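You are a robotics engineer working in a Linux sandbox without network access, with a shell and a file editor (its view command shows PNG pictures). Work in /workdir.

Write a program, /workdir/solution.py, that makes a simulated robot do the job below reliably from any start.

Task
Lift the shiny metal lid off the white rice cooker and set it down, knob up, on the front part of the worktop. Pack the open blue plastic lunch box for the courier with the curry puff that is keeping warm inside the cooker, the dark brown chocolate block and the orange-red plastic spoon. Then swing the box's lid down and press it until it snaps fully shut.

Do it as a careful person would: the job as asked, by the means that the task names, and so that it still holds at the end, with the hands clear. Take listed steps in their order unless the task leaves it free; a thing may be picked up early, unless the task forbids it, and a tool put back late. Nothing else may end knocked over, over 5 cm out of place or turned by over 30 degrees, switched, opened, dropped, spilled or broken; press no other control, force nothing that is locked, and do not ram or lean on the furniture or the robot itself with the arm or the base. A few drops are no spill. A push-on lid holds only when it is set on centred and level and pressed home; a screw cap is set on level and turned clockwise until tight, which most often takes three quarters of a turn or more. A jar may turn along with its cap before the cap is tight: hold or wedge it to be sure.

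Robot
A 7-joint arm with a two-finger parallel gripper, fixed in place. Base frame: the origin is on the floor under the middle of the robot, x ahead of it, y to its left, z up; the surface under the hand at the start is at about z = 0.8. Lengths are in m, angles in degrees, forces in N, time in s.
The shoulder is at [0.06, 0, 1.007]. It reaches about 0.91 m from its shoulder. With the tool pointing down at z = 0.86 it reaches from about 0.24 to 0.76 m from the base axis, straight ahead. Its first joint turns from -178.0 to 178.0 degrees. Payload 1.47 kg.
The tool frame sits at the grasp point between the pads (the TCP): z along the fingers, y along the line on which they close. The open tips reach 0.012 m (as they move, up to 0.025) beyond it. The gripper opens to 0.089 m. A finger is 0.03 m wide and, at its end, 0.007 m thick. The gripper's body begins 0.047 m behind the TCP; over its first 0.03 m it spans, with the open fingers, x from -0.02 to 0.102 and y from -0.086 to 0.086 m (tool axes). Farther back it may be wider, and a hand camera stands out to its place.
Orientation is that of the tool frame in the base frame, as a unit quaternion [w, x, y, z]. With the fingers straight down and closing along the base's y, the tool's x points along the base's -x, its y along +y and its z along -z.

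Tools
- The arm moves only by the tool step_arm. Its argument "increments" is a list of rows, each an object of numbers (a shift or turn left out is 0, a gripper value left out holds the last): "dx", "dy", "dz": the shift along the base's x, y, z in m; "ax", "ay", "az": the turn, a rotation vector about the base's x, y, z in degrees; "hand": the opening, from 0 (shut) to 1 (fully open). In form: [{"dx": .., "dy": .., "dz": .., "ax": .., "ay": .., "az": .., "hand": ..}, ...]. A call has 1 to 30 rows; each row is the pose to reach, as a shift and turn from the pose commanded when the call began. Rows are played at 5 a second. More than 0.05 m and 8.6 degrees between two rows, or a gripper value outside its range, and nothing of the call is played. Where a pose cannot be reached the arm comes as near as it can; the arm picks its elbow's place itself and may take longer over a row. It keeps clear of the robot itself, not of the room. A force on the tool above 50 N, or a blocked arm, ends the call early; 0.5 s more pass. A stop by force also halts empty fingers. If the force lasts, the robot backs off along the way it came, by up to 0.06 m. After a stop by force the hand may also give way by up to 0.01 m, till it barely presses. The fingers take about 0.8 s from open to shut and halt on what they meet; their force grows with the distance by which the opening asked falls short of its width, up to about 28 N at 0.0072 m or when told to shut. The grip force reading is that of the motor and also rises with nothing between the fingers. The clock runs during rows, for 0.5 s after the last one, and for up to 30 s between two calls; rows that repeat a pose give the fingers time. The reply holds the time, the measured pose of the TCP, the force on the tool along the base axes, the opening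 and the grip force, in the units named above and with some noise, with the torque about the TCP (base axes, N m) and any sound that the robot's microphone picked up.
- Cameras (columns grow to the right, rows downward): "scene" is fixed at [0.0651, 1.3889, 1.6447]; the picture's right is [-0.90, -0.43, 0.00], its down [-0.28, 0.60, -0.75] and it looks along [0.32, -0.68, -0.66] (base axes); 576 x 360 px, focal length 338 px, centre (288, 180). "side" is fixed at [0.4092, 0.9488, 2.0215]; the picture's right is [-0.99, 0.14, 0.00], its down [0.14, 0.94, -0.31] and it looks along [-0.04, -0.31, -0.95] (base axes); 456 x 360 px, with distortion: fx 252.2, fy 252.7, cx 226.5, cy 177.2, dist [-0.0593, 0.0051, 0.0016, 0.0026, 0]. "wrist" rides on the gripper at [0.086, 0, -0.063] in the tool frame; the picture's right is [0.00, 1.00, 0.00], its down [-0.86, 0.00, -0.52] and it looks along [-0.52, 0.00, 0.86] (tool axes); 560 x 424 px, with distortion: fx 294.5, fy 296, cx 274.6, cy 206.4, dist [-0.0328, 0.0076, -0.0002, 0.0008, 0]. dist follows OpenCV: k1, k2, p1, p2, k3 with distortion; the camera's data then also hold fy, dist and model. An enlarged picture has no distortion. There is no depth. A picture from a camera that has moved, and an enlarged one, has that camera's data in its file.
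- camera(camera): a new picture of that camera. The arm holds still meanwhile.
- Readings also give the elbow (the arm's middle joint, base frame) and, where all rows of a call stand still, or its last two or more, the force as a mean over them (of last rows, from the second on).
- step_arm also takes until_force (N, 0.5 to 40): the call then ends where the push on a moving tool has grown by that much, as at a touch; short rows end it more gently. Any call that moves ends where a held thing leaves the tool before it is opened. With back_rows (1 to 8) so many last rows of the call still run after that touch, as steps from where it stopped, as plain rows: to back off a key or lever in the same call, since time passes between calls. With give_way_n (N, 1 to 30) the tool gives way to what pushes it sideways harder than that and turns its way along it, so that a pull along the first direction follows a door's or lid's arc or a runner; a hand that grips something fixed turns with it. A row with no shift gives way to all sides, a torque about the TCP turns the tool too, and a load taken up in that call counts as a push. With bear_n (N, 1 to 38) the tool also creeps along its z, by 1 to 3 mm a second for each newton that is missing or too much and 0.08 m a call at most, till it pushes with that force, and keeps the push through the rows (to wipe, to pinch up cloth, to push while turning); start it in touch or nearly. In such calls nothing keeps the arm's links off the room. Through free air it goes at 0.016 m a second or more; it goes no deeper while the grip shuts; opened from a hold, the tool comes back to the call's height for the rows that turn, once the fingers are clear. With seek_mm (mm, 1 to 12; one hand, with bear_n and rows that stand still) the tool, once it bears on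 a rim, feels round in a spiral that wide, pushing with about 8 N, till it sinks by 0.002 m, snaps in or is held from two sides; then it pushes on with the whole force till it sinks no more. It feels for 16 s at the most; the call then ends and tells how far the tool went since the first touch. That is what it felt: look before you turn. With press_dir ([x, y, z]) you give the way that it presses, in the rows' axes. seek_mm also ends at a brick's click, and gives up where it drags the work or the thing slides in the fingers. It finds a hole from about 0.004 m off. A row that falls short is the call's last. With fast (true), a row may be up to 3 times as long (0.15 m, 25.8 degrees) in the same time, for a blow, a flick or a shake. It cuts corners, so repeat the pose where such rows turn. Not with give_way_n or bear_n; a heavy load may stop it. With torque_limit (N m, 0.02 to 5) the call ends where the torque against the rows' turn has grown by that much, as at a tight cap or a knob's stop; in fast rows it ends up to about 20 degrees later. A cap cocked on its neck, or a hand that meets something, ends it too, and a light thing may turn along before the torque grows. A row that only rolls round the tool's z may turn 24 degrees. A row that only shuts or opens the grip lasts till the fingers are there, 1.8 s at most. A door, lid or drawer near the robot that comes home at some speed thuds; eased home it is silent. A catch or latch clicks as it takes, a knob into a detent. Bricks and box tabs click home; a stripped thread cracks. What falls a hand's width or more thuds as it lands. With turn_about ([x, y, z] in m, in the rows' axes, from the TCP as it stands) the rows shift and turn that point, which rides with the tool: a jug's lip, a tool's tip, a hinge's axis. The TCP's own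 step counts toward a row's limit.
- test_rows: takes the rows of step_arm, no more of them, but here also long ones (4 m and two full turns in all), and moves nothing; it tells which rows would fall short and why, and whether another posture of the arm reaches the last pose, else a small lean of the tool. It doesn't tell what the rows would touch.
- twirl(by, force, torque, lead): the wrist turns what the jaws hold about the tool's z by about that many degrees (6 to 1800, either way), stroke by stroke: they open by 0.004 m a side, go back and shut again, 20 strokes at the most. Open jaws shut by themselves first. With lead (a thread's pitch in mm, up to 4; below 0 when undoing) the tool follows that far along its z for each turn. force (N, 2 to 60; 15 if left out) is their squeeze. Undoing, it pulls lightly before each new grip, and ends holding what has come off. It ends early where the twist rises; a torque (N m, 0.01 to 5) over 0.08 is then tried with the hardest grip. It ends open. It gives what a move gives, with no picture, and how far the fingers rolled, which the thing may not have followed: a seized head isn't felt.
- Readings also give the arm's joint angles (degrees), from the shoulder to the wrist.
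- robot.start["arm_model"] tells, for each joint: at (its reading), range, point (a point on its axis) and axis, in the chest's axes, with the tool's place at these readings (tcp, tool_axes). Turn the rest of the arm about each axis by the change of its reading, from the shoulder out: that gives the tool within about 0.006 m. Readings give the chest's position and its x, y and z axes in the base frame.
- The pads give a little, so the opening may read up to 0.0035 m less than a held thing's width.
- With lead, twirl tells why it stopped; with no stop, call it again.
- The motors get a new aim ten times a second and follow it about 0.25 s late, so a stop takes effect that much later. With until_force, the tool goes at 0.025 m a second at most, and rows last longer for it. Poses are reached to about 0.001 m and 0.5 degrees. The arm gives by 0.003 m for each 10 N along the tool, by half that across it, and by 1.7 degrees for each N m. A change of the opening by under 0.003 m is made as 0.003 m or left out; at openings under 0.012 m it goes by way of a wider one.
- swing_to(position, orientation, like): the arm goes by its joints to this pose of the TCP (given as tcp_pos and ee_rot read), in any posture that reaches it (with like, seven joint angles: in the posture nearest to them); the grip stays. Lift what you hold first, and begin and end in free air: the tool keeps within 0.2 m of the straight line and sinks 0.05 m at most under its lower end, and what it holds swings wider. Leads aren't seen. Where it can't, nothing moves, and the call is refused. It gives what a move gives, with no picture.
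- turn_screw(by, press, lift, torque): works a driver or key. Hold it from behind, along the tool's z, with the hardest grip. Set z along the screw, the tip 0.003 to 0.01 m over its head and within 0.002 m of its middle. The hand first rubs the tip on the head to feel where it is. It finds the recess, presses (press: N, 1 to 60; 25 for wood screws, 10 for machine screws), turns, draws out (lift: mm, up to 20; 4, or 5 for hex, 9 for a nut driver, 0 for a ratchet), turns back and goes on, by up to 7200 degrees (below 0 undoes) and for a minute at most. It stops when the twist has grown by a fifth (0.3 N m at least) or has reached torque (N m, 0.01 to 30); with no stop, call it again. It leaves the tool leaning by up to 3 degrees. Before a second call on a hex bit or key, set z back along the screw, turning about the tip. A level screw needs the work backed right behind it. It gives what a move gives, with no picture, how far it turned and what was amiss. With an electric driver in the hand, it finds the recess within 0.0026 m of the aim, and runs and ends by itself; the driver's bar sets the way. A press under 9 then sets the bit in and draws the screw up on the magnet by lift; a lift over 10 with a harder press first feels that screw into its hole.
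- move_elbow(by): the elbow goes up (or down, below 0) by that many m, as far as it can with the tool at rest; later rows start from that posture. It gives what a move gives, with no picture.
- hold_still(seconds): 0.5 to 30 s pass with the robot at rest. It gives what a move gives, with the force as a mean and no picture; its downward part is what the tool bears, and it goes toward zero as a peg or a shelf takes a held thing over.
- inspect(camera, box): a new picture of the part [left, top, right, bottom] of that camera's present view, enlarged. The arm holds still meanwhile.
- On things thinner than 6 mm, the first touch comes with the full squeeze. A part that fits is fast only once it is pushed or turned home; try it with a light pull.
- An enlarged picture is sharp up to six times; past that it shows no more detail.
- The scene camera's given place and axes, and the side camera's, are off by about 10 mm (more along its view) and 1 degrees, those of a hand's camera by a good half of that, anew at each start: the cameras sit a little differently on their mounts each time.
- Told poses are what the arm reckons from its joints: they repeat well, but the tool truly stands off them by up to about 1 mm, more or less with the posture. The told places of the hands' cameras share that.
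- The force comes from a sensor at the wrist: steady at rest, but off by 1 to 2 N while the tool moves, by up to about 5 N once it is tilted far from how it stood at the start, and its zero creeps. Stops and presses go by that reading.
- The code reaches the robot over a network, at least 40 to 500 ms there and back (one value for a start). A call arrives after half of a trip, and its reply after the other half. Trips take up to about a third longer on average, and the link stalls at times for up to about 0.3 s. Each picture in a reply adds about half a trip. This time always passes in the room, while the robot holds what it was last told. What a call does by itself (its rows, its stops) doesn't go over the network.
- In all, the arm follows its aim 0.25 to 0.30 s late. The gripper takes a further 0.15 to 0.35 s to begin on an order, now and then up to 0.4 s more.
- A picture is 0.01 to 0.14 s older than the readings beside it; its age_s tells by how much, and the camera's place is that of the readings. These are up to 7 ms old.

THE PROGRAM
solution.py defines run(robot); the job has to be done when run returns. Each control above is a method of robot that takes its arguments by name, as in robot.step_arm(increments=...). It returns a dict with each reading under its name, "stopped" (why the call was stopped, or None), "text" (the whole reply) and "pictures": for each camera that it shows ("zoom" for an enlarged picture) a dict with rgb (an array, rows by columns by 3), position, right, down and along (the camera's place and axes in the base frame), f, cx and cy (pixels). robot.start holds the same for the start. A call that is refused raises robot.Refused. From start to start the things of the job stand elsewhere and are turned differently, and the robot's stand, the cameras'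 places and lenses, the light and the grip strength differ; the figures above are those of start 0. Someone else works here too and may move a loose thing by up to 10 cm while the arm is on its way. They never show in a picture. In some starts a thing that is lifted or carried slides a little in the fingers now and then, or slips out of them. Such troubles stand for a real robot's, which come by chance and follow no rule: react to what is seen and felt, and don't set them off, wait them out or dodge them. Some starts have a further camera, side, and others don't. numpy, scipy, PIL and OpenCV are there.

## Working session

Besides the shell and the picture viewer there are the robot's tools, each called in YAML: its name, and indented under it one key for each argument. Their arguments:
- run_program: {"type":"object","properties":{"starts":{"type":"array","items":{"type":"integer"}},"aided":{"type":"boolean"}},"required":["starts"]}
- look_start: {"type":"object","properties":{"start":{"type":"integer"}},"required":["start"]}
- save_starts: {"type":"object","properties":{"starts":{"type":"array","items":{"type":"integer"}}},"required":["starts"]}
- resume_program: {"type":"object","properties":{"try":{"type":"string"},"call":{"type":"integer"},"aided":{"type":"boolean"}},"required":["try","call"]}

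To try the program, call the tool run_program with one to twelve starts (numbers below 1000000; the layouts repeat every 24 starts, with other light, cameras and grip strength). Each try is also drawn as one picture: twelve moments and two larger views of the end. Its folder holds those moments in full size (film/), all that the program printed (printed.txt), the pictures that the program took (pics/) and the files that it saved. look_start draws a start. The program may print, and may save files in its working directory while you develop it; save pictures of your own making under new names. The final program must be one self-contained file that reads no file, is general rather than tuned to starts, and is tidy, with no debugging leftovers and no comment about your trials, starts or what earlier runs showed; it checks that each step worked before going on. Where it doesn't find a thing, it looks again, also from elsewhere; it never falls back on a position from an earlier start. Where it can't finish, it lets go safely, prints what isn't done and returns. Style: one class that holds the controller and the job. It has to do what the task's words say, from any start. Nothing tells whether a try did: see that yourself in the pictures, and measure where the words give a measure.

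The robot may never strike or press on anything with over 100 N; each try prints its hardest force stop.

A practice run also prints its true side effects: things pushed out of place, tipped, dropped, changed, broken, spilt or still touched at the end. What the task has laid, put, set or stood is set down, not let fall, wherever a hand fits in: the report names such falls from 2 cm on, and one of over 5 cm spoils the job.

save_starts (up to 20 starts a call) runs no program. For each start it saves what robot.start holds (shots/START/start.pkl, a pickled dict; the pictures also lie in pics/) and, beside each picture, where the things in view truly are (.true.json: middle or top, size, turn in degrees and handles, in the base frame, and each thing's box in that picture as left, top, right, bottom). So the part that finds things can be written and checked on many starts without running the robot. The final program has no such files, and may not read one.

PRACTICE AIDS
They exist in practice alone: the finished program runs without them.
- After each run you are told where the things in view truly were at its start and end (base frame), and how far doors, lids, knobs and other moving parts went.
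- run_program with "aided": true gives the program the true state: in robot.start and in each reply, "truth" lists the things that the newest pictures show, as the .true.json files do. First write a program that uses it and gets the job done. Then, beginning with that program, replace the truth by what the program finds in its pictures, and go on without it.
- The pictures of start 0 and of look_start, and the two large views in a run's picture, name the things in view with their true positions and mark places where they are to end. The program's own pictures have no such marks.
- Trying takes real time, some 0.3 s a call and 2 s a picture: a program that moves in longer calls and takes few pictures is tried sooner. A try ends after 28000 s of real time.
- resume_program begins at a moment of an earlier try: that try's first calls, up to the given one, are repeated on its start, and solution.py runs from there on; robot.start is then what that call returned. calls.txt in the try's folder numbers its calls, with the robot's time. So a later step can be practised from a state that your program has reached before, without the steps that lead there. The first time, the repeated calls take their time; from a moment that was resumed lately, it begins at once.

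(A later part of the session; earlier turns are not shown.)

run_program:
  starts: [50,52,53,54,56,58,59,60,62,65,66,68]
  aided: true

```text
start 50: the program ran to its end; ended at 262 s after 118 calls; force stops 0; side effects: soup spoon was dropped, not set down; soup spoon was let fall 10 cm into its place; picture: runs/015_start50/film.png
truly, at the start (base frame, m): rice cooker lid middle [0.69, 0.295, 0.982], turned -135.0 degrees; worktop top [0.4, 0.63, 0.8], turned 180.0 degrees; lunch box top [0.328, 0.328, 0.804], turned -96.0 degrees; chocolate block middle [0.496, 0.509, 0.81], turned 113.0 degrees; soup spoon middle [0.314, 0.553, 0.803], turned 43.0 degrees; lunch box lid middle [0.439, 0.315, 0.91], turned to 105.0 degrees (shut 0.0, open 105.0); mixer whisk middle [0.547, 0.05, 1.078], turned to -0.0 degrees (shut 0.0, open 360.0); mixer head middle [0.729, 0.05, 1.142], turned to 52.0 degrees (shut 0.0, open 52.0); dispenser tap middle [0.402, -0.19, 1.231], turned to 0.0 degrees (shut 0.0, open 60.0); water temperature dial middle [0.355, -0.19, 1.165], turned to 0.0 degrees (shut 0.0, open 240.0); lunch box middle [0.328, 0.328, 0.821], turned -96.0 degrees; cook lever middle [0.598, 0.387, 0.871], turned to -0.0 degrees (shut 0.0, open 16.0); almond drop bottle middle [0.835, 0.197, 1.16], turned -125.0 degrees; rice cooker pot middle [0.69, 0.295, 0.899], turned -135.0 degrees; coriander seed jar middle [0.83, 0.305, 1.122], turned -113.0 degrees; garlic powder jar middle [0.83, 0.253, 1.097], turned -117.0 degrees
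truly, at the end (base frame, m): rice cooker lid middle [0.355, 0.741, 0.828], turned -47.0 degrees; worktop top [0.4, 0.63, 0.8], turned 180.0 degrees; lunch box top [0.329, 0.329, 0.804], turned -96.0 degrees; chocolate block middle [0.304, 0.282, 0.814], turned -141.0 degrees; soup spoon middle [0.357, 0.304, 0.807], turned 77.0 degrees; lunch box lid middle [0.326, 0.329, 0.867], turned to -0.0 degrees (shut 0.0, open 105.0); lunch box middle [0.329, 0.329, 0.821], turned -96.0 degrees; cook lever middle [0.598, 0.387, 0.871], turned to -0.0 degrees (shut 0.0, open 16.0); mixer whisk middle [0.547, 0.05, 1.078], turned to -0.0 degrees (shut 0.0, open 360.0); rice cooker pot middle [0.69, 0.295, 0.899], turned -135.0 degrees
truly, parts that move: lunch box lid turns from 0 (shut) to 105 (open) degrees: 105 at the start, -0 to 105 on the way, -0 at the end; mixer whisk turns from 0 (shut) to 360 (open) degrees: -0 at the start, -0 to -0 on the way, -0 at the end; mixer head turns from 0 (shut) to 52 (open) degrees: 52 at the start, 52 to 52 on the way, 52 at the end; dispenser tap turns from 0 (shut) to 60 (open) degrees: 0 at the start, 0 to 0 on the way, 0 at the end; water temperature dial turns from 0 (shut) to 240 (open) degrees: 0 at the start, 0 to 0 on the way, 0 at the end; cook lever turns from 0 (shut) to 16 (open) degrees: -0 at the start, -0 to -0 on the way, -0 at the end; pot cupboard left door turns from 0 (shut) to 92 (open) degrees: 0 at the start, 0 to 0 on the way, 0 at the end; pot cupboard right door turns from 0 (shut) to 92 (open) degrees: 0 at the start, 0 to 0 on the way, 0 at the end
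pack: stopped in row 16: the held thing left the tool; the commanded pose is now the measured one
The lunch box is packed and shut.
kn=13 li=8 grcu=22 pacu=0 grch=7 pach=0 grsp=2 pasp=0 sw=0 cpu 27 t 262

start 52: the program ran to its end; ended at 278 s after 127 calls; force stops 0; side effects: soup spoon was dropped, not set down; soup spoon was let fall 7 cm into its place; picture: runs/015_start52/film.png
truly, at the start (base frame, m): rice cooker lid middle [0.69, 0.245, 0.982], turned -135.0 degrees; worktop top [0.4, 0.58, 0.8], turned 180.0 degrees; lunch box top [0.369, 0.251, 0.804], turned 158.0 degrees; chocolate block middle [0.56, 0.466, 0.81], turned -108.0 degrees; soup spoon middle [0.282, 0.578, 0.803], turned 61.0 degrees; lunch box lid middle [0.328, 0.147, 0.91], turned to 105.0 degrees (shut 0.0, open 105.0); mixer whisk middle [0.547, 0.0, 1.078], turned to -0.0 degrees (shut 0.0, open 360.0); cook lever middle [0.598, 0.337, 0.871], turned to -0.0 degrees (shut 0.0, open 16.0); lunch box middle [0.369, 0.251, 0.821], turned 158.0 degrees; rice cooker pot middle [0.69, 0.245, 0.899], turned -135.0 degrees; canister lid middle [0.735, 0.44, 1.045], turned 180.0 degrees; rice cooker middle [0.687, 0.248, 0.875], turned -135.0 degrees; mixer head middle [0.729, 0.0, 1.142], turned to 52.0 degrees (shut 0.0, open 52.0); coriander seed jar middle [0.83, 0.255, 1.122], turned -113.0 degrees; garlic powder jar middle [0.83, 0.203, 1.097], turned -117.0 degrees; cumin jar middle [0.83, 0.31, 1.11], turned -118.0 degrees
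truly, at the end (base frame, m): rice cooker lid middle [0.399, 0.506, 0.828], turned -80.0 degrees; worktop top [0.4, 0.58, 0.8], turned 180.0 degrees; lunch box top [0.369, 0.251, 0.804], turned 158.0 degrees; chocolate block middle [0.422, 0.251, 0.814], turned 178.0 degrees; soup spoon middle [0.351, 0.222, 0.807], turned 145.0 degrees; lunch box lid middle [0.37, 0.254, 0.867], turned to -0.0 degrees (shut 0.0, open 105.0); lunch box middle [0.369, 0.251, 0.821], turned 158.0 degrees; cook lever middle [0.598, 0.337, 0.871], turned to -0.0 degrees (shut 0.0, open 16.0); mixer whisk middle [0.547, 0.0, 1.078], turned to -0.0 degrees (shut 0.0, open 360.0); rice cooker pot middle [0.69, 0.245, 0.899], turned -135.0 degrees; rice cooker middle [0.687, 0.248, 0.875], turned -135.0 degrees; canister lid middle [0.735, 0.44, 1.045], turned 180.0 degrees; green canister middle [0.735, 0.44, 0.92], turned 180.0 degrees; rice cooker cord middle [0.686, 0.128, 0.812]; mango middle [0.629, 0.584, 0.837], turned 165.0 degrees; mango middle [0.621, 0.626, 0.888], turned -160.0 degrees
truly, parts that move: lunch box lid turns from 0 (shut) to 105 (open) degrees: 105 at the start, -0 to 105 on the way, -0 at the end; mixer whisk turns from 0 (shut) to 360 (open) degrees: -0 at the start, -0 to -0 on the way, -0 at the end; cook lever turns from 0 (shut) to 16 (open) degrees: -0 at the start, -0 to -0 on the way, -0 at the end; mixer head turns from 0 (shut) to 52 (open) degrees: 52 at the start, 52 to 52 on the way, 52 at the end; pot cupboard right door turns from 0 (shut) to 92 (open) degrees: 0 at the start, 0 to 0 on the way, 0 at the end; cutlery unit top drawer slides from 0 (shut) to 380 (open) mm: 0 at the start, 0 to 0 on the way, 0 at the end; pot cupboard left door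 turns from 0 (shut) to 92 (open) degrees: 0 at the start, 0 to 0 on the way, 0 at the end; dispenser tap turns from 0 (shut) to 60 (open) degrees: 0 at the start, 0 to 0 on the way, 0 at the end
pack: stopped in row 4: the held thing left the tool; the commanded pose is now the measured one
The lunch box is packed and shut.
kn=12 li=11 grcu=20 pacu=0 grch=8 pach=0 grsp=7 pasp=0 sw=0 cpu 30 t 278

start 53: the program ran to its end; ended at 467 s after 218 calls; force stops 0; side effects: curry puff broken; picture: runs/015_start53/film.png
truly, at the start (base frame, m): rice cooker lid middle [0.74, 0.245, 0.982], turned -135.0 degrees; worktop top [0.45, 0.58, 0.8], turned 180.0 degrees; lunch box top [0.367, 0.22, 0.804], turned -134.0 degrees; chocolate block middle [0.359, 0.402, 0.81], turned 62.0 degrees; soup spoon middle [0.361, 0.548, 0.803], turned -179.0 degrees; lunch box lid middle [0.447, 0.142, 0.91], turned to 105.0 degrees (shut 0.0, open 105.0)
truly, at the end (base frame, m): rice cooker lid middle [0.398, 0.72, 0.828], turned -70.0 degrees; worktop top [0.45, 0.58, 0.8], turned 180.0 degrees; lunch box top [0.368, 0.22, 0.804], turned -134.0 degrees; chocolate block middle [0.388, 0.271, 0.814], turned -24.0 degrees; soup spoon middle [0.388, 0.202, 0.807], turned -133.0 degrees; lunch box lid middle [0.366, 0.222, 0.867], turned to -0.0 degrees (shut 0.0, open 105.0); lunch box middle [0.368, 0.22, 0.821], turned -134.0 degrees; mixer whisk middle [0.597, 0.0, 1.078], turned to -0.0 degrees (shut 0.0, open 360.0); cook lever middle [0.648, 0.337, 0.871], turned to -0.0 degrees (shut 0.0, open 16.0); rice cooker pot middle [0.74, 0.245, 0.899], turned -135.0 degrees; rice cooker middle [0.737, 0.248, 0.875], turned -135.0 degrees
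truly, parts that move: lunch box lid turns from 0 (shut) to 105 (open) degrees: 105 at the start, -0 to 105 on the way, -0 at the end; mixer whisk turns from 0 (shut) to 360 (open) degrees: -0 at the start, -0 to -0 on the way, -0 at the end; mixer head turns from 0 (shut) to 52 (open) degrees: 52 at the start, 52 to 52 on the way, 52 at the end; cook lever turns from 0 (shut) to 16 (open) degrees: -0 at the start, -0 to -0 on the way, -0 at the end; pot cupboard left door turns from 0 (shut) to 92 (open) degrees: 0 at the start, 0 to 0 on the way, 0 at the end; cutlery unit top drawer slides from 0 (shut) to 380 (open) mm: 0 at the start, 0 to 0 on the way, 0 at the end; pot cupboard right door turns from 0 (shut) to 92 (open) degrees: 0 at the start, 0 to 0 on the way, 0 at the end; water temperature dial turns from 0 (shut) to 240 (open) degrees: 0 at the start, 0 to 0 on the way, 0 at the end
pack: stopped in row 11: the held thing left the tool; the commanded pose is now the measured one
pack: stopped in row 3: the held thing left the tool; the commanded pose is now the measured one
pack: stopped in row 6: the held thing left the tool; the commanded pose is now the measured one
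pack: missed the curry puff
The lunch box is packed and shut.
kn=10 li=7 grcu=21 pacu=4 grcu=18 grcu=16 grcu=10 grcu=10 grcu=9 pacu=0 grch=6 pach=0 grsp=2 pasp=0 sw=0 cpu 44 t 467

start 54: the program ran to its end; ended at 307 s after 125 calls; force stops 0; side effects: none; picture: runs/015_start54/film.png
truly, at the start (base frame, m): rice cooker lid middle [0.69, -0.155, 0.982], turned -135.0 degrees; worktop top [0.4, 0.18, 0.8], turned 180.0 degrees; lunch box top [0.368, -0.279, 0.804], turned -71.0 degrees; chocolate block middle [0.368, 0.083, 0.81], turned -78.0 degrees; soup spoon middle [0.342, 0.207, 0.803], turned 159.0 degrees; lunch box lid middle [0.474, -0.243, 0.91], turned to 105.0 degrees (shut 0.0, open 105.0)
truly, at the end (base frame, m): rice cooker lid middle [0.402, 0.399, 0.828], turned -92.0 degrees; worktop top [0.4, 0.18, 0.8], turned 180.0 degrees; lunch box top [0.37, -0.281, 0.804], turned -71.0 degrees; chocolate block middle [0.334, -0.239, 0.814], turned 45.0 degrees; soup spoon middle [0.396, -0.27, 0.807], turned -70.0 degrees; lunch box lid middle [0.367, -0.282, 0.867], turned to -0.0 degrees (shut 0.0, open 105.0); lunch box middle [0.37, -0.281, 0.821], turned -71.0 degrees; mixer whisk middle [0.547, -0.4, 1.078], turned to -0.0 degrees (shut 0.0, open 360.0); dispenser tap middle [0.402, -0.64, 1.231], turned to 0.0 degrees (shut 0.0, open 60.0); cook lever middle [0.598, -0.063, 0.871], turned to -0.0 degrees (shut 0.0, open 16.0); rice cooker pot middle [0.69, -0.155, 0.899], turned -135.0 degrees; mixer head middle [0.729, -0.4, 1.142], turned to 52.0 degrees (shut 0.0, open 52.0); rice cooker cord middle [0.686, -0.272, 0.812]; rice cooker middle [0.687, -0.152, 0.875], turned -135.0 degrees
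truly, parts that move: lunch box lid turns from 0 (shut) to 105 (open) degrees: 105 at the start, -0 to 105 on the way, -0 at the end; cook lever turns from 0 (shut) to 16 (open) degrees: -0 at the start, -0 to -0 on the way, -0 at the end; mixer whisk turns from 0 (shut) to 360 (open) degrees: -0 at the start, -0 to -0 on the way, -0 at the end; mixer head turns from 0 (shut) to 52 (open) degrees: 52 at the start, 52 to 52 on the way, 52 at the end; pot cupboard left door turns from 0 (shut) to 92 (open) degrees: 0 at the start, 0 to 0 on the way, 0 at the end; dispenser tap turns from 0 (shut) to 60 (open) degrees: 0 at the start, 0 to 0 on the way, 0 at the end; pot cupboard right door turns from 0 (shut) to 92 (open) degrees: 0 at the start, 0 to 0 on the way, 0 at the end
The lunch box is packed and shut.
kn=6 li=6 grcu=20 pacu=0 grch=6 pach=0 grsp=2 pasp=0 sw=0 cpu 24 t 306

start 56: the program ran to its end; ended at 331 s after 143 calls; force stops 0; side effects: none; picture: runs/015_start56/film.png
truly, at the start (base frame, m): rice cooker lid middle [0.69, 0.195, 0.982], turned -135.0 degrees; worktop top [0.4, 0.53, 0.8], turned 180.0 degrees; lunch box top [0.368, 0.102, 0.804], turned 7.0 degrees; chocolate block middle [0.432, 0.362, 0.81], turned -73.0 degrees; soup spoon middle [0.447, 0.541, 0.803], turned 84.0 degrees; lunch box lid middle [0.355, 0.213, 0.91], turned to 105.0 degrees (shut 0.0, open 105.0); mixer whisk middle [0.547, -0.05, 1.078], turned to -0.0 degrees (shut 0.0, open 360.0); water temperature dial middle [0.355, -0.29, 1.165], turned to 0.0 degrees (shut 0.0, open 240.0); dispenser tap middle [0.402, -0.29, 1.231], turned to 0.0 degrees (shut 0.0, open 60.0); mixer head middle [0.729, -0.05, 1.142], turned to 52.0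 degrees (shut 0.0, open 52.0); lunch box middle [0.368, 0.102, 0.821], turned 7.0 degrees; stand mixer middle [0.65, -0.05, 0.924], turned -90.0 degrees; mixer speed dial middle [0.755, -0.129, 0.93], turned to 0.0 degrees (shut 0.0, open 120.0); mixer bowl middle [0.691, -0.305, 1.293], turned -120.0 degrees; rice cooker cord middle [0.686, 0.078, 0.812]; almond drop bottle middle [0.835, 0.097, 1.16], turned -125.0 degrees
truly, at the end (base frame, m): rice cooker lid middle [0.344, 0.739, 0.828], turned -84.0 degrees; worktop top [0.4, 0.53, 0.8], turned 180.0 degrees; lunch box top [0.372, 0.103, 0.804], turned 7.0 degrees; chocolate block middle [0.424, 0.089, 0.814], turned 71.0 degrees; soup spoon middle [0.369, 0.132, 0.807], turned -174.0 degrees; lunch box lid middle [0.372, 0.1, 0.867], turned to -0.0 degrees (shut 0.0, open 105.0); mixer whisk middle [0.547, -0.05, 1.078], turned to -0.0 degrees (shut 0.0, open 360.0); lunch box middle [0.372, 0.103, 0.821], turned 7.0 degrees; water temperature dial middle [0.355, -0.29, 1.165], turned to 0.0 degrees (shut 0.0, open 240.0); cook lever middle [0.598, 0.287, 0.871], turned to -0.0 degrees (shut 0.0, open 16.0); mixer head middle [0.729, -0.05, 1.142], turned to 52.0 degrees (shut 0.0, open 52.0); rice cooker pot middle [0.69, 0.195, 0.899], turned -135.0 degrees; dispenser tap middle [0.402, -0.29, 1.231], turned to 0.0 degrees (shut 0.0, open 60.0); rice cooker cord middle [0.686, 0.078, 0.812]; rice cooker middle [0.687, 0.198, 0.875], turned -135.0 degrees; stand mixer middle [0.65, -0.05, 0.924], turned -90.0 degrees
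truly, parts that move: lunch box lid turns from 0 (shut) to 105 (open) degrees: 105 at the start, -0 to 105 on the way, -0 at the end; mixer whisk turns from 0 (shut) to 360 (open) degrees: -0 at the start, -0 to -0 on the way, -0 at the end; water temperature dial turns from 0 (shut) to 240 (open) degrees: 0 at the start, 0 to 0 on the way, 0 at the end; dispenser tap turns from 0 (shut) to 60 (open) degrees: 0 at the start, 0 to 0 on the way, 0 at the end; mixer head turns from 0 (shut) to 52 (open) degrees: 52 at the start, 52 to 52 on the way, 52 at the end; mixer speed dial turns from 0 (shut) to 120 (open) degrees: 0 at the start, 0 to 0 on the way, 0 at the end; cook lever turns from 0 (shut) to 16 (open) degrees: -0 at the start, -0 to -0 on the way, -0 at the end; pot cupboard left door turns from 0 (shut) to 92 (open) degrees: 0 at the start, 0 to 0 on the way, 0 at the end
pack: stopped in row 5: the held thing left the tool; the commanded pose is now the measured one
The lunch box is packed and shut.
kn=10 li=7 grcu=20 pacu=0 grch=6 pach=0 grsp=8 grsp=4 pasp=0 sw=0 cpu 31 t 331

start 58: the program ran to its end; ended at 147 s after 64 calls; force stops 0; side effects: rice pot was pushed out of place; rice pot is still touched; curry puff was let fall 2 cm into its place; picture: runs/015_start58/film.png
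truly, at the start (base frame, m): rice cooker lid middle [0.74, 0.245, 0.982], turned -135.0 degrees; worktop top [0.45, 0.58, 0.8], turned 180.0 degrees; lunch box top [0.402, 0.173, 0.804], turned -122.0 degrees; chocolate block middle [0.402, 0.392, 0.81], turned 76.0 degrees; soup spoon middle [0.351, 0.621, 0.803], turned 54.0 degrees; lunch box lid middle [0.497, 0.114, 0.91], turned to 105.0 degrees (shut 0.0, open 105.0); mixer whisk middle [0.597, 0.0, 1.078], turned to -0.0 degrees (shut 0.0, open 360.0); lunch box middle [0.402, 0.173, 0.821], turned -122.0 degrees; water temperature dial middle [0.405, -0.24, 1.165], turned to 0.0 degrees (shut 0.0, open 240.0); cook lever middle [0.648, 0.337, 0.871], turned to -0.0 degrees (shut 0.0, open 16.0); dispenser tap middle [0.452, -0.24, 1.231], turned to 0.0 degrees (shut 0.0, open 60.0)
truly, at the end (base frame, m): rice cooker lid middle [0.451, 0.523, 0.828], turned -37.0 degrees; worktop top [0.45, 0.58, 0.8], turned 180.0 degrees; curry puff middle [0.71, 0.241, 1.002], turned 161.0 degrees; lunch box top [0.402, 0.173, 0.804], turned -122.0 degrees; chocolate block middle [0.402, 0.392, 0.81], turned 76.0 degrees; soup spoon middle [0.351, 0.621, 0.803], turned 54.0 degrees; lunch box lid middle [0.497, 0.114, 0.91], turned to 105.0 degrees (shut 0.0, open 105.0); rice cooker pot middle [0.74, 0.249, 1.048], turned -133.0 degrees; garlic powder jar middle [0.88, 0.203, 1.097], turned -117.0 degrees; coriander seed jar middle [0.88, 0.255, 1.122], turned -113.0 degrees; rice cooker middle [0.737, 0.248, 0.875], turned -135.0 degrees; cumin jar middle [0.88, 0.31, 1.11], turned -118.0 degrees; baking soda jar middle [0.885, 0.147, 1.085], turned -125.0 degrees; canister lid middle [0.785, 0.44, 1.045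], turned 180.0 degrees; cook lever middle [0.648, 0.337, 0.871], turned to -0.0 degrees (shut 0.0, open 16.0); oregano jar middle [0.88, 0.365, 1.105], turned -113.0 degrees
truly, parts that move: lunch box lid turns from 0 (shut) to 105 (open) degrees: 105 at the start, 105 to 105 on the way, 105 at the end; mixer whisk turns from 0 (shut) to 360 (open) degrees: -0 at the start, -0 to -0 on the way, -0 at the end; water temperature dial turns from 0 (shut) to 240 (open) degrees: 0 at the start, 0 to 0 on the way, 0 at the end; cook lever turns from 0 (shut) to 16 (open) degrees: -0 at the start, -0 to -0 on the way, -0 at the end; dispenser tap turns from 0 (shut) to 60 (open) degrees: 0 at the start, 0 to 0 on the way, 0 at the end; mixer head turns from 0 (shut) to 52 (open) degrees: 52 at the start, 52 to 52 on the way, 52 at the end
Giving up: row 1 steps farther than a row can; nothing moved
Not done: pack the curry puff, pack the chocolate, pack the spoon, shut the box
kn=33 li=29 grcu=20 pacu=0 cpu 10 t 147

start 59: the program ran to its end; ended at 278 s after 121 calls; force stops 0; side effects: none; picture: runs/015_start59/film.png
truly, at the start (base frame, m): rice cooker lid middle [0.69, 0.295, 0.982], turned -135.0 degrees; worktop top [0.4, 0.63, 0.8], turned 180.0 degrees; lunch box top [0.283, 0.117, 0.804], turned -84.0 degrees; chocolate block middle [0.436, 0.61, 0.81], turned 49.0 degrees; soup spoon middle [0.315, 0.628, 0.803], turned -121.0 degrees; lunch box lid middle [0.394, 0.128, 0.91], turned to 105.0 degrees (shut 0.0, open 105.0); lunch box middle [0.283, 0.117, 0.821], turned -84.0 degrees; mixer whisk middle [0.547, 0.05, 1.078], turned to -0.0 degrees (shut 0.0, open 360.0)
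truly, at the end (base frame, m): rice cooker lid middle [0.394, 0.409, 0.828], turned -21.0 degrees; worktop top [0.4, 0.63, 0.8], turned 180.0 degrees; lunch box top [0.285, 0.118, 0.804], turned -84.0 degrees; chocolate block middle [0.27, 0.066, 0.814], turned -101.0 degrees; soup spoon middle [0.312, 0.121, 0.807], turned 97.0 degrees; lunch box lid middle [0.282, 0.118, 0.867], turned to -0.0 degrees (shut 0.0, open 105.0); lunch box middle [0.285, 0.118, 0.821], turned -84.0 degrees; mixer whisk middle [0.547, 0.05, 1.078], turned to -0.0 degrees (shut 0.0, open 360.0); water temperature dial middle [0.355, -0.19, 1.165], turned to 0.0 degrees (shut 0.0, open 240.0); dispenser tap middle [0.402, -0.19, 1.231], turned to 0.0 degrees (shut 0.0, open 60.0)
truly, parts that move: lunch box lid turns from 0 (shut) to 105 (open) degrees: 105 at the start, -0 to 105 on the way, -0 at the end; mixer whisk turns from 0 (shut) to 360 (open) degrees: -0 at the start, -0 to -0 on the way, -0 at the end; cook lever turns from 0 (shut) to 16 (open) degrees: -0 at the start, -0 to -0 on the way, -0 at the end; mixer head turns from 0 (shut) to 52 (open) degrees: 52 at the start, 52 to 52 on the way, 52 at the end; water temperature dial turns from 0 (shut) to 240 (open) degrees: 0 at the start, 0 to 0 on the way, 0 at the end; dispenser tap turns from 0 (shut) to 60 (open) degrees: 0 at the start, 0 to 0 on the way, 0 at the end; cutlery unit top drawer slides from 0 (shut) to 380 (open) mm: 0 at the start, 0 to 0 on the way, 0 at the end; pot cupboard left door turns from 0 (shut) to 92 (open) degrees: 0 at the start, 0 to 0 on the way, 0 at the end
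The lunch box is packed and shut.
kn=8 li=3 grcu=22 pacu=0 grch=11 pach=0 grsp=2 pasp=0 sw=1 cpu 28 t 278

start 60: the program ran to its end; ended at 242 s after 114 calls; force stops 0; side effects: none; picture: runs/015_start60/film.png
truly, at the start (base frame, m): rice cooker lid middle [0.69, 0.245, 0.982], turned -135.0 degrees; worktop top [0.4, 0.58, 0.8], turned 180.0 degrees; lunch box top [0.352, 0.385, 0.804], turned 113.0 degrees; chocolate block middle [0.272, 0.562, 0.81], turned 41.0 degrees; soup spoon middle [0.398, 0.64, 0.803], turned -146.0 degrees; lunch box lid middle [0.249, 0.342, 0.91], turned to 105.0 degrees (shut 0.0, open 105.0); mixer whisk middle [0.547, 0.0, 1.078], turned to -0.0 degrees (shut 0.0, open 360.0); dispenser tap middle [0.402, -0.24, 1.231], turned to 0.0 degrees (shut 0.0, open 60.0); water temperature dial middle [0.355, -0.24, 1.165], turned to 0.0 degrees (shut 0.0, open 240.0); mixer head middle [0.729, 0.0, 1.142], turned to 52.0 degrees (shut 0.0, open 52.0)
truly, at the end (base frame, m): rice cooker lid middle [0.39, 0.136, 0.828], turned -134.0 degrees; worktop top [0.4, 0.58, 0.8], turned 180.0 degrees; lunch box top [0.352, 0.385, 0.804], turned 113.0 degrees; chocolate block middle [0.39, 0.347, 0.814], turned -5.0 degrees; soup spoon middle [0.325, 0.373, 0.807], turned 111.0 degrees; lunch box lid middle [0.355, 0.386, 0.867], turned to -0.0 degrees (shut 0.0, open 105.0); lunch box middle [0.352, 0.385, 0.821], turned 113.0 degrees; cook lever middle [0.598, 0.337, 0.871], turned to -0.0 degrees (shut 0.0, open 16.0); canister lid middle [0.735, 0.44, 1.045], turned 180.0 degrees; mango middle [0.621, 0.626, 0.888], turned -160.0 degrees; mango middle [0.629, 0.584, 0.837], turned 165.0 degrees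; green canister middle [0.735, 0.44, 0.92], turned 180.0 degrees; rice cooker pot middle [0.69, 0.245, 0.899], turned -135.0 degrees; rice cooker middle [0.687, 0.248, 0.875], turned -135.0 degrees; mango middle [0.587, 0.679, 0.842], turned -92.0 degrees; blue basin middle [0.625, 0.655, 0.849], turned 180.0 degrees
truly, parts that move: lunch box lid turns from 0 (shut) to 105 (open) degrees: 105 at the start, -0 to 105 on the way, -0 at the end; mixer whisk turns from 0 (shut) to 360 (open) degrees: -0 at the start, -0 to -0 on the way, -0 at the end; dispenser tap turns from 0 (shut) to 60 (open) degrees: 0 at the start, 0 to 0 on the way, 0 at the end; water temperature dial turns from 0 (shut) to 240 (open) degrees: 0 at the start, 0 to 0 on the way, 0 at the end; mixer head turns from 0 (shut) to 52 (open) degrees: 52 at the start, 52 to 52 on the way, 52 at the end; cook lever turns from 0 (shut) to 16 (open) degrees: -0 at the start, -0 to -0 on the way, -0 at the end
The lunch box is packed and shut.
kn=8 li=7 grcu=20 pacu=0 grch=6 pach=0 grsp=4 pasp=0 sw=0 cpu 30 t 242

start 62: the program ran to its end; ended at 299 s after 125 calls; force stops 0; side effects: none; picture: runs/015_start62/film.png
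truly, at the start (base frame, m): rice cooker lid middle [0.696, -0.35, 0.982], turned 180.0 degrees; worktop top [0.728, 0.092, 0.8], turned 135.0 degrees; lunch box top [0.345, -0.123, 0.804], turned -137.0 degrees; chocolate block middle [0.52, -0.222, 0.81], turned 30.0 degrees; soup spoon middle [0.542, 0.023, 0.803], turned -176.0 degrees; lunch box lid middle [0.422, -0.205, 0.91], turned to 105.0 degrees (shut 0.0, open 105.0); lunch box middle [0.345, -0.123, 0.821], turned -137.0 degrees; mixer whisk middle [0.422, -0.422, 1.078], turned to -0.0 degrees (shut 0.0, open 360.0)
truly, at the end (base frame, m): rice cooker lid middle [0.771, 0.175, 0.828], turned -117.0 degrees; worktop top [0.728, 0.092, 0.8], turned 135.0 degrees; lunch box top [0.349, -0.126, 0.804], turned -137.0 degrees; chocolate block middle [0.299, -0.144, 0.814], turned 9.0 degrees; soup spoon middle [0.371, -0.146, 0.807], turned 45.0 degrees; lunch box lid middle [0.347, -0.124, 0.867], turned to -0.0 degrees (shut 0.0, open 105.0); lunch box middle [0.349, -0.126, 0.821], turned -137.0 degrees; mixer whisk middle [0.422, -0.422, 1.078], turned to -0.0 degrees (shut 0.0, open 360.0); water temperature dial middle [0.117, -0.456, 1.165], turned to 0.0 degrees (shut 0.0, open 240.0); cook lever middle [0.696, -0.22, 0.871], turned to -0.0 degrees (shut 0.0, open 16.0)
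truly, parts that move: lunch box lid turns from 0 (shut) to 105 (open) degrees: 105 at the start, -0 to 105 on the way, -0 at the end; mixer whisk turns from 0 (shut) to 360 (open) degrees: -0 at the start, -0 to -0 on the way, -0 at the end; cook lever turns from 0 (shut) to 16 (open) degrees: -0 at the start, -0 to -0 on the way, -0 at the end; mixer head turns from 0 (shut) to 52 (open) degrees: 52 at the start, 52 to 52 on the way, 52 at the end; water temperature dial turns from 0 (shut) to 240 (open) degrees: 0 at the start, 0 to 0 on the way, 0 at the end; dispenser tap turns from 0 (shut) to 60 (open) degrees: 0 at the start, 0 to 0 on the way, 0 at the end
The lunch box is packed and shut.
kn=6 li=2 grcu=20 pacu=0 grch=16 pach=0 grsp=2 pasp=0 sw=0 cpu 28 t 299

start 65: the program ran to its end; ended at 13 s after 4 calls; force stops 0; side effects: none; picture: runs/015_start65/film.png
truly, at the start (base frame, m): rice cooker lid middle [0.732, -0.315, 0.982], turned 180.0 degrees; worktop top [0.764, 0.127, 0.8], turned 135.0 degrees; lunch box top [0.517, 0.013, 0.804], turned -103.0 degrees; chocolate block middle [0.71, -0.034, 0.81], turned 164.0 degrees; soup spoon middle [0.723, 0.135, 0.803], turned -82.0 degrees; lunch box lid middle [0.626, -0.012, 0.91], turned to 105.0 degrees (shut 0.0, open 105.0); mixer whisk middle [0.457, -0.387, 1.078], turned to -0.0 degrees (shut 0.0, open 360.0); lunch box middle [0.517, 0.013, 0.821], turned -103.0 degrees; cook lever middle [0.732, -0.185, 0.871], turned to -0.0 degrees (shut 0.0, open 16.0)
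truly, at the end (base frame, m): rice cooker lid middle [0.732, -0.315, 0.982], turned 180.0 degrees; worktop top [0.764, 0.127, 0.8], turned 135.0 degrees; lunch box top [0.517, 0.013, 0.804], turned -103.0 degrees; chocolate block middle [0.71, -0.034, 0.81], turned 164.0 degrees; soup spoon middle [0.723, 0.135, 0.803], turned -82.0 degrees; lunch box lid middle [0.626, -0.012, 0.91], turned to 105.0 degrees (shut 0.0, open 105.0); lunch box middle [0.517, 0.013, 0.821], turned -103.0 degrees; mixer whisk middle [0.457, -0.387, 1.078], turned to -0.0 degrees (shut 0.0, open 360.0)
truly, parts that move: lunch box lid turns from 0 (shut) to 105 (open) degrees: 105 at the start, 105 to 105 on the way, 105 at the end; mixer whisk turns from 0 (shut) to 360 (open) degrees: -0 at the start, -0 to -0 on the way, -0 at the end; cook lever turns from 0 (shut) to 16 (open) degrees: -0 at the start, -0 to -0 on the way, -0 at the end
Giving up: the arm fell short of its aim
Not done: set the cooker's lid down, pack the curry puff, pack the chocolate, pack the spoon, shut the box
 cpu 0 t 12

start 66: the program ran to its end; ended at 302 s after 128 calls; force stops 0; side effects: none; picture: runs/015_start66/film.png
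truly, at the start (base frame, m): rice cooker lid middle [0.69, 0.245, 0.982], turned -135.0 degrees; worktop top [0.4, 0.58, 0.8], turned 180.0 degrees; lunch box top [0.288, 0.332, 0.804], turned 102.0 degrees; chocolate block middle [0.409, 0.658, 0.81], turned 62.0 degrees; soup spoon middle [0.283, 0.653, 0.803], turned -42.0 degrees; lunch box lid middle [0.179, 0.309, 0.91], turned to 105.0 degrees (shut 0.0, open 105.0); mixer whisk middle [0.547, 0.0, 1.078], turned to -0.0 degrees (shut 0.0, open 360.0); water temperature dial middle [0.355, -0.24, 1.165], turned to 0.0 degrees (shut 0.0, open 240.0); dispenser tap middle [0.402, -0.24, 1.231], turned to 0.0 degrees (shut 0.0, open 60.0); mixer head middle [0.729, 0.0, 1.142], turned to 52.0 degrees (shut 0.0, open 52.0); lunch box middle [0.288, 0.332, 0.821], turned 102.0 degrees; cook lever middle [0.598, 0.337, 0.871], turned to -0.0 degrees (shut 0.0, open 16.0); rice cooker pot middle [0.69, 0.245, 0.899], turned -135.0 degrees
truly, at the end (base frame, m): rice cooker lid middle [0.455, 0.446, 0.828], turned -88.0 degrees; worktop top [0.4, 0.58, 0.8], turned 180.0 degrees; lunch box top [0.289, 0.332, 0.804], turned 102.0 degrees; chocolate block middle [0.32, 0.288, 0.814], turned 162.0 degrees; soup spoon middle [0.269, 0.324, 0.807], turned 105.0 degrees; lunch box lid middle [0.291, 0.333, 0.867], turned to -0.0 degrees (shut 0.0, open 105.0); lunch box middle [0.289, 0.332, 0.821], turned 102.0 degrees; cook lever middle [0.598, 0.337, 0.871], turned to -0.0 degrees (shut 0.0, open 16.0); rice cooker pot middle [0.69, 0.245, 0.899], turned -135.0 degrees; mixer whisk middle [0.547, 0.0, 1.078], turned to -0.0 degrees (shut 0.0, open 360.0); rice cooker middle [0.687, 0.248, 0.875], turned -135.0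 degrees; canister lid middle [0.735, 0.44, 1.045], turned 180.0 degrees; green canister middle [0.735, 0.44, 0.92], turned 180.0 degrees; mango middle [0.629, 0.584, 0.837], turned 165.0 degrees; mango middle [0.62, 0.627, 0.888], turned -160.0 degrees
truly, parts that move: lunch box lid turns from 0 (shut) to 105 (open) degrees: 105 at the start, -0 to 105 on the way, -0 at the end; mixer whisk turns from 0 (shut) to 360 (open) degrees: -0 at the start, -0 to -0 on the way, -0 at the end; water temperature dial turns from 0 (shut) to 240 (open) degrees: 0 at the start, 0 to 0 on the way, 0 at the end; dispenser tap turns from 0 (shut) to 60 (open) degrees: 0 at the start, 0 to 0 on the way, 0 at the end; mixer head turns from 0 (shut) to 52 (open) degrees: 52 at the start, 52 to 52 on the way, 52 at the end; cook lever turns from 0 (shut) to 16 (open) degrees: -0 at the start, -0 to -0 on the way, -0 at the end; pot cupboard right door turns from 0 (shut) to 92 (open) degrees: 0 at the start, 0 to 0 on the way, 0 at the end; pot cupboard left door turns from 0 (shut) to 92 (open) degrees: 0 at the start, 0 to 0 on the way, 0 at the end
pack: missed the spoon
The lunch box is packed and shut.
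kn=10 li=9 grcu=20 pacu=0 grch=8 pach=0 grsp=5 grsp=5 grsp=18 pasp=1 sw=0 cpu 36 t 302

start 68: the program ran to its end; ended at 320 s after 130 calls; force stops 0; side effects: none; picture: runs/015_start68/film.png
truly, at the start (base frame, m): rice cooker lid middle [0.74, 0.245, 0.982], turned -135.0 degrees; worktop top [0.45, 0.58, 0.8], turned 180.0 degrees; lunch box top [0.382, 0.059, 0.804], turned 37.0 degrees; chocolate block middle [0.528, 0.479, 0.81], turned 18.0 degrees; soup spoon middle [0.341, 0.48, 0.803], turned 76.0 degrees; lunch box lid middle [0.314, 0.148, 0.91], turned to 105.0 degrees (shut 0.0, open 105.0); mixer whisk middle [0.597, 0.0, 1.078], turned to -0.0 degrees (shut 0.0, open 360.0); lunch box middle [0.382, 0.059, 0.821], turned 37.0 degrees
truly, at the end (base frame, m): rice cooker lid middle [0.421, 0.71, 0.828], turned -71.0 degrees; worktop top [0.45, 0.58, 0.8], turned 180.0 degrees; lunch box top [0.383, 0.059, 0.804], turned 37.0 degrees; chocolate block middle [0.437, 0.074, 0.814], turned -118.0 degrees; soup spoon middle [0.38, 0.093, 0.807], turned 37.0 degrees; lunch box lid middle [0.385, 0.057, 0.867], turned to -0.0 degrees (shut 0.0, open 105.0); mixer whisk middle [0.597, 0.0, 1.078], turned to -0.0 degrees (shut 0.0, open 360.0); lunch box middle [0.383, 0.059, 0.821], turned 37.0 degrees; water temperature dial middle [0.405, -0.24, 1.165], turned to 0.0 degrees (shut 0.0, open 240.0); dispenser tap middle [0.452, -0.24, 1.231], turned to 0.0 degrees (shut 0.0, open 60.0); mixer head middle [0.779, 0.0, 1.142], turned to 52.0 degrees (shut 0.0, open 52.0); stand mixer middle [0.7, 0.0, 0.924], turned -90.0 degrees; rice cooker cord middle [0.736, 0.128, 0.812]; rice cooker pot middle [0.74,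 0.245, 0.899], turned -135.0 degrees; cook lever middle [0.648, 0.337, 0.871], turned to -0.0 degrees (shut 0.0, open 16.0); rice cooker middle [0.737, 0.248, 0.875], turned -135.0 degrees
truly, parts that move: lunch box lid turns from 0 (shut) to 105 (open) degrees: 105 at the start, -0 to 105 on the way, -0 at the end; mixer whisk turns from 0 (shut) to 360 (open) degrees: -0 at the start, -0 to -0 on the way, -0 at the end; cook lever turns from 0 (shut) to 16 (open) degrees: -0 at the start, -0 to -0 on the way, -0 at the end; mixer head turns from 0 (shut) to 52 (open) degrees: 52 at the start, 52 to 52 on the way, 52 at the end; water temperature dial turns from 0 (shut) to 240 (open) degrees: 0 at the start, 0 to 0 on the way, 0 at the end; dispenser tap turns from 0 (shut) to 60 (open) degrees: 0 at the start, 0 to 0 on the way, 0 at the end
pack: missed the chocolate
The lunch box is packed and shut.
kn=7 li=3 grcu=21 pacu=0 grch=6 grch=6 grch=7 pach=0 grsp=2 pasp=3 sw=0 cpu 40 t 320
```

```bash
cd /workdir
c() { sed -e 's/stopped in row/STOP/; s/the held thing left the tool/LEFT/' | cut -c1-135; }; for s in 50 52 56; do echo == $s; grep -B7 -A1 "left the tool" runs/015_start$s/log.txt | c; done; echo == 58; tail -14 runs/015_start58/log.txt | c; echo == 65; tail -5 runs/015_start65/log.txt | c
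```

```text
== 50
  t189 [0.3052, 0.5449, 0.935] F [0.2, -0.2, 0.3] w 0.0285 0.0 [54, 26, 14, 87, -6, 67, 27] 
  t192 [0.3054, 0.5449, 0.8811] F [0.4, -0.5, 0.2] w 0.0282 0.1 [54, 29, 13, 91, -7, 59, 27] 
  t195 [0.3058, 0.5447, 0.8251] F [0.0, -0.7, 1.2] w 0.0285 0.1 [54, 34, 13, 94, -9, 52, 28] STOP 14: touch
  t197 [0.3058, 0.5447, 0.8252] F [0.2, -0.2, 0.6] w 0.0099 27.5 [54, 34, 13, 94, -9, 52, 28] 
  t199 [0.3059, 0.5447, 0.8374] F [0.4, -0.4, -0.1] w 0.0099 28.3 [54, 33, 13, 94, -8, 53, 27] 
  t201 [0.3058, 0.5442, 0.9354] F [0.5, 0.1, -0.1] w 0.0099 27.9 [54, 26, 14, 87, -7, 67, 26] 
PLAN plan_packing spoon cost 0.0 [0.355 0.313 0.829] r 0.43 yaw,lean [35. -0.  0.] 2.1s
  t206 [0.3493, 0.3228, 0.938] F [0.3, -0.4, 0.3] w 0.0 21.1 [40, -5, 7, 127, 1, 57, -31] STOP 16: LEFT
RECOVER
== 52
  t198 [0.2776, 0.5703, 0.8246] F [-0.1, -0.3, 0.5] w 0.0276 0.0 [56, 37, 16, 90, -12, 55, 14] STOP 14: touch
  t199 [0.2776, 0.5704, 0.8247] F [-0.1, 0.1, 0.2] w 0.01 27.5 [56, 37, 16, 90, -12, 55, 14] 
  t200 [0.2778, 0.5707, 0.8366] F [0.0, 0.1, -0.3] w 0.01 28.3 [56, 36, 16, 89, -11, 56, 14] 
  t202 [0.2776, 0.5717, 0.9348] F [-0.1, -0.1, -0.1] w 0.01 27.7 [55, 30, 18, 81, -9, 69, 12] 
PLAN plan_packing spoon cost 0.0 [0.367 0.221 0.829] r 0.38 yaw,lean [122.  -0.  -0.] 2.8s
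  t210 [0.3689, 0.2355, 0.9377] F [-0.3, 0.0, -0.1] w 0.01 27.9 [25, -14, 11, 136, 2, 56, -118] 
  t212 [0.3663, 0.2216, 0.9387] F [-0.3, 0.2, -0.1] w 0.01 27.7 [25, -15, 9, 138, 2, 57, -124] 
  t213 [0.3665, 0.2212, 0.8814] F [0.0, 0.6, -0.2] w 0.0 22.1 [25, -10, 10, 143, 2, 46, -123] STOP 4: LEFT
RECOVER
== 56
  t193 [0.4498, 0.465, 1.0604] F [0.5, -0.5, 0.1] w 0.0394 0.0 [35, 17, 14, 82, 1, 70, 147] 
  t196 [0.4396, 0.4893, 0.9348] F [0.3, -0.5, 0.1] w 0.0394 0.0 [37, 22, 14, 96, 0, 50, 147] 
  t197 [0.4396, 0.4893, 0.9349] F [0.4, -0.4, 0.0] w 0.0286 0.1 [37, 22, 14, 96, 0, 50, 147] 
  t199 [0.4417, 0.501, 0.8822] F [0.3, -0.2, 0.0] w 0.0286 0.1 [41, 28, 11, 97, 0, 44, 147] 
  t203 [0.4431, 0.512, 0.8283] F [0.0, -0.2, 0.8] w 0.0286 0.4 [42, 34, 10, 96, 0, 38, 148] STOP 14: touch
  t205 [0.4432, 0.512, 0.8285] F [0.3, -0.1, 0.3] w 0.0099 28.0 [42, 34, 10, 96, 0, 38, 148] 
  t206 [0.4429, 0.5095, 0.8398] F [0.3, -0.2, -0.3] w 0.0099 28.3 [42, 33, 10, 97, 0, 39, 148] 
  t208 [0.4401, 0.4903, 0.9284] F [0.5, -0.2, 0.1] w 0.0 23.3 [40, 23, 11, 96, 2, 49, 146] STOP 5: LEFT
RECOVER
== 58
  t112 [0.7445, 0.2375, 0.8738] F [0.1, 0.2, 0.3] w 0.0451 0.1 [175, -58, -129, 63, -57, 66, 46] 
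  t115 [0.7444, 0.2375, 0.8738] F [0.1, 0.1, 0.3] w 0.0399 0.0 [175, -58, -129, 63, -57, 66, 46] STOP 2: LEFT
  t116 [0.7446, 0.2376, 0.8738] F [0.2, 0.0, -0.1] w 0.0413 1.9 [175, -58, -129, 63, -57, 66, 46] 
  t118 [0.7446, 0.2376, 0.8739] F [0.1, 0.1, 0.4] w 0.0437 0.0 [175, -58, -129, 63, -57, 66, 46] 
  t119 [0.7444, 0.2377, 0.874] F [-0.1, 0.1, 0.7] w 0.0403 4.9 [175, -58, -129, 63, -57, 66, 46] 
  t121 [0.7444, 0.2376, 0.874] F [0.0, 0.1, 0.8] w 0.0403 5.1 [175, -58, -129, 63, -57, 66, 46] 
  t123 [0.7413, 0.2384, 0.885] F [0.3, 0.1, 0.0] w 0.0403 5.5 [174, -57, -129, 64, -56, 67, 46] 
  t125 [0.7141, 0.2459, 0.979] F [0.6, 0.1, -0.1] w 0.0403 4.9 [173, -49, -123, 63, -53, 76, 45] 
PLAN plan_packing curry puff cost 0.0 [0.407 0.21  0.836] r 0.41 yaw,lean [-147.   -5.   16.] 2.2s
  t129 [0.7127, 0.246, 1.0528] F [0.5, 0.6, 0.1] w 0.0403 4.9 [175, -61, -90, 48, -82, 99, 44] 
  t135 [0.7134, 0.2451, 0.9439] F [0.3, 0.2, 0.1] w 0.0403 4.6 [164, -68, -93, 67, -84, 89, 53] 
  t138 [0.7127, 0.2457, 0.8975] F [0.0, 0.5, 0.6] w 0.0403 5.2 [163, -71, -95, 71, -86, 85, 55] STOP 11: touch
  t145 [0.7126, 0.2459, 0.8975] F [0.4, 0.1, -0.4] w 0.0497 0.1 [163, -71, -95, 71, -85, 85, 55] 
  t147 [0.7122, 0.2459, 1.0467] F [0.4, 0.7, -2.4] w 0.0497 0.1 [174, -61, -93, 49, -80, 98, 44] 
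== 65
SEEN  spoon [0.723 0.135 0.8  ] -82 0 was None
  t5 [0.4399, -0.0379, 1.2045] F [0.7, 0.7, 0.2] w 0.0887 0.1 [-84, -42, 42, 100, 35, 101, 64] 
  t10 [0.4186, 0.0056, 1.2056] F [0.3, 0.0, -0.1] w 0.0887 0.1 [-56, -46, 29, 114, 32, 87, -2] 
  t12 [0.418, 0.007, 1.2056] F [0.2, 0.1, -0.1] w 0.0887 0.2 [-55, -46, 28, 115, 32, 87, -4] 
  t12 [0.418, 0.007, 1.2057] F [0.2, 0.1, -0.2] w 0.0887 0.1 [-56, -46, 28, 115, 32, 87, -4] 
```

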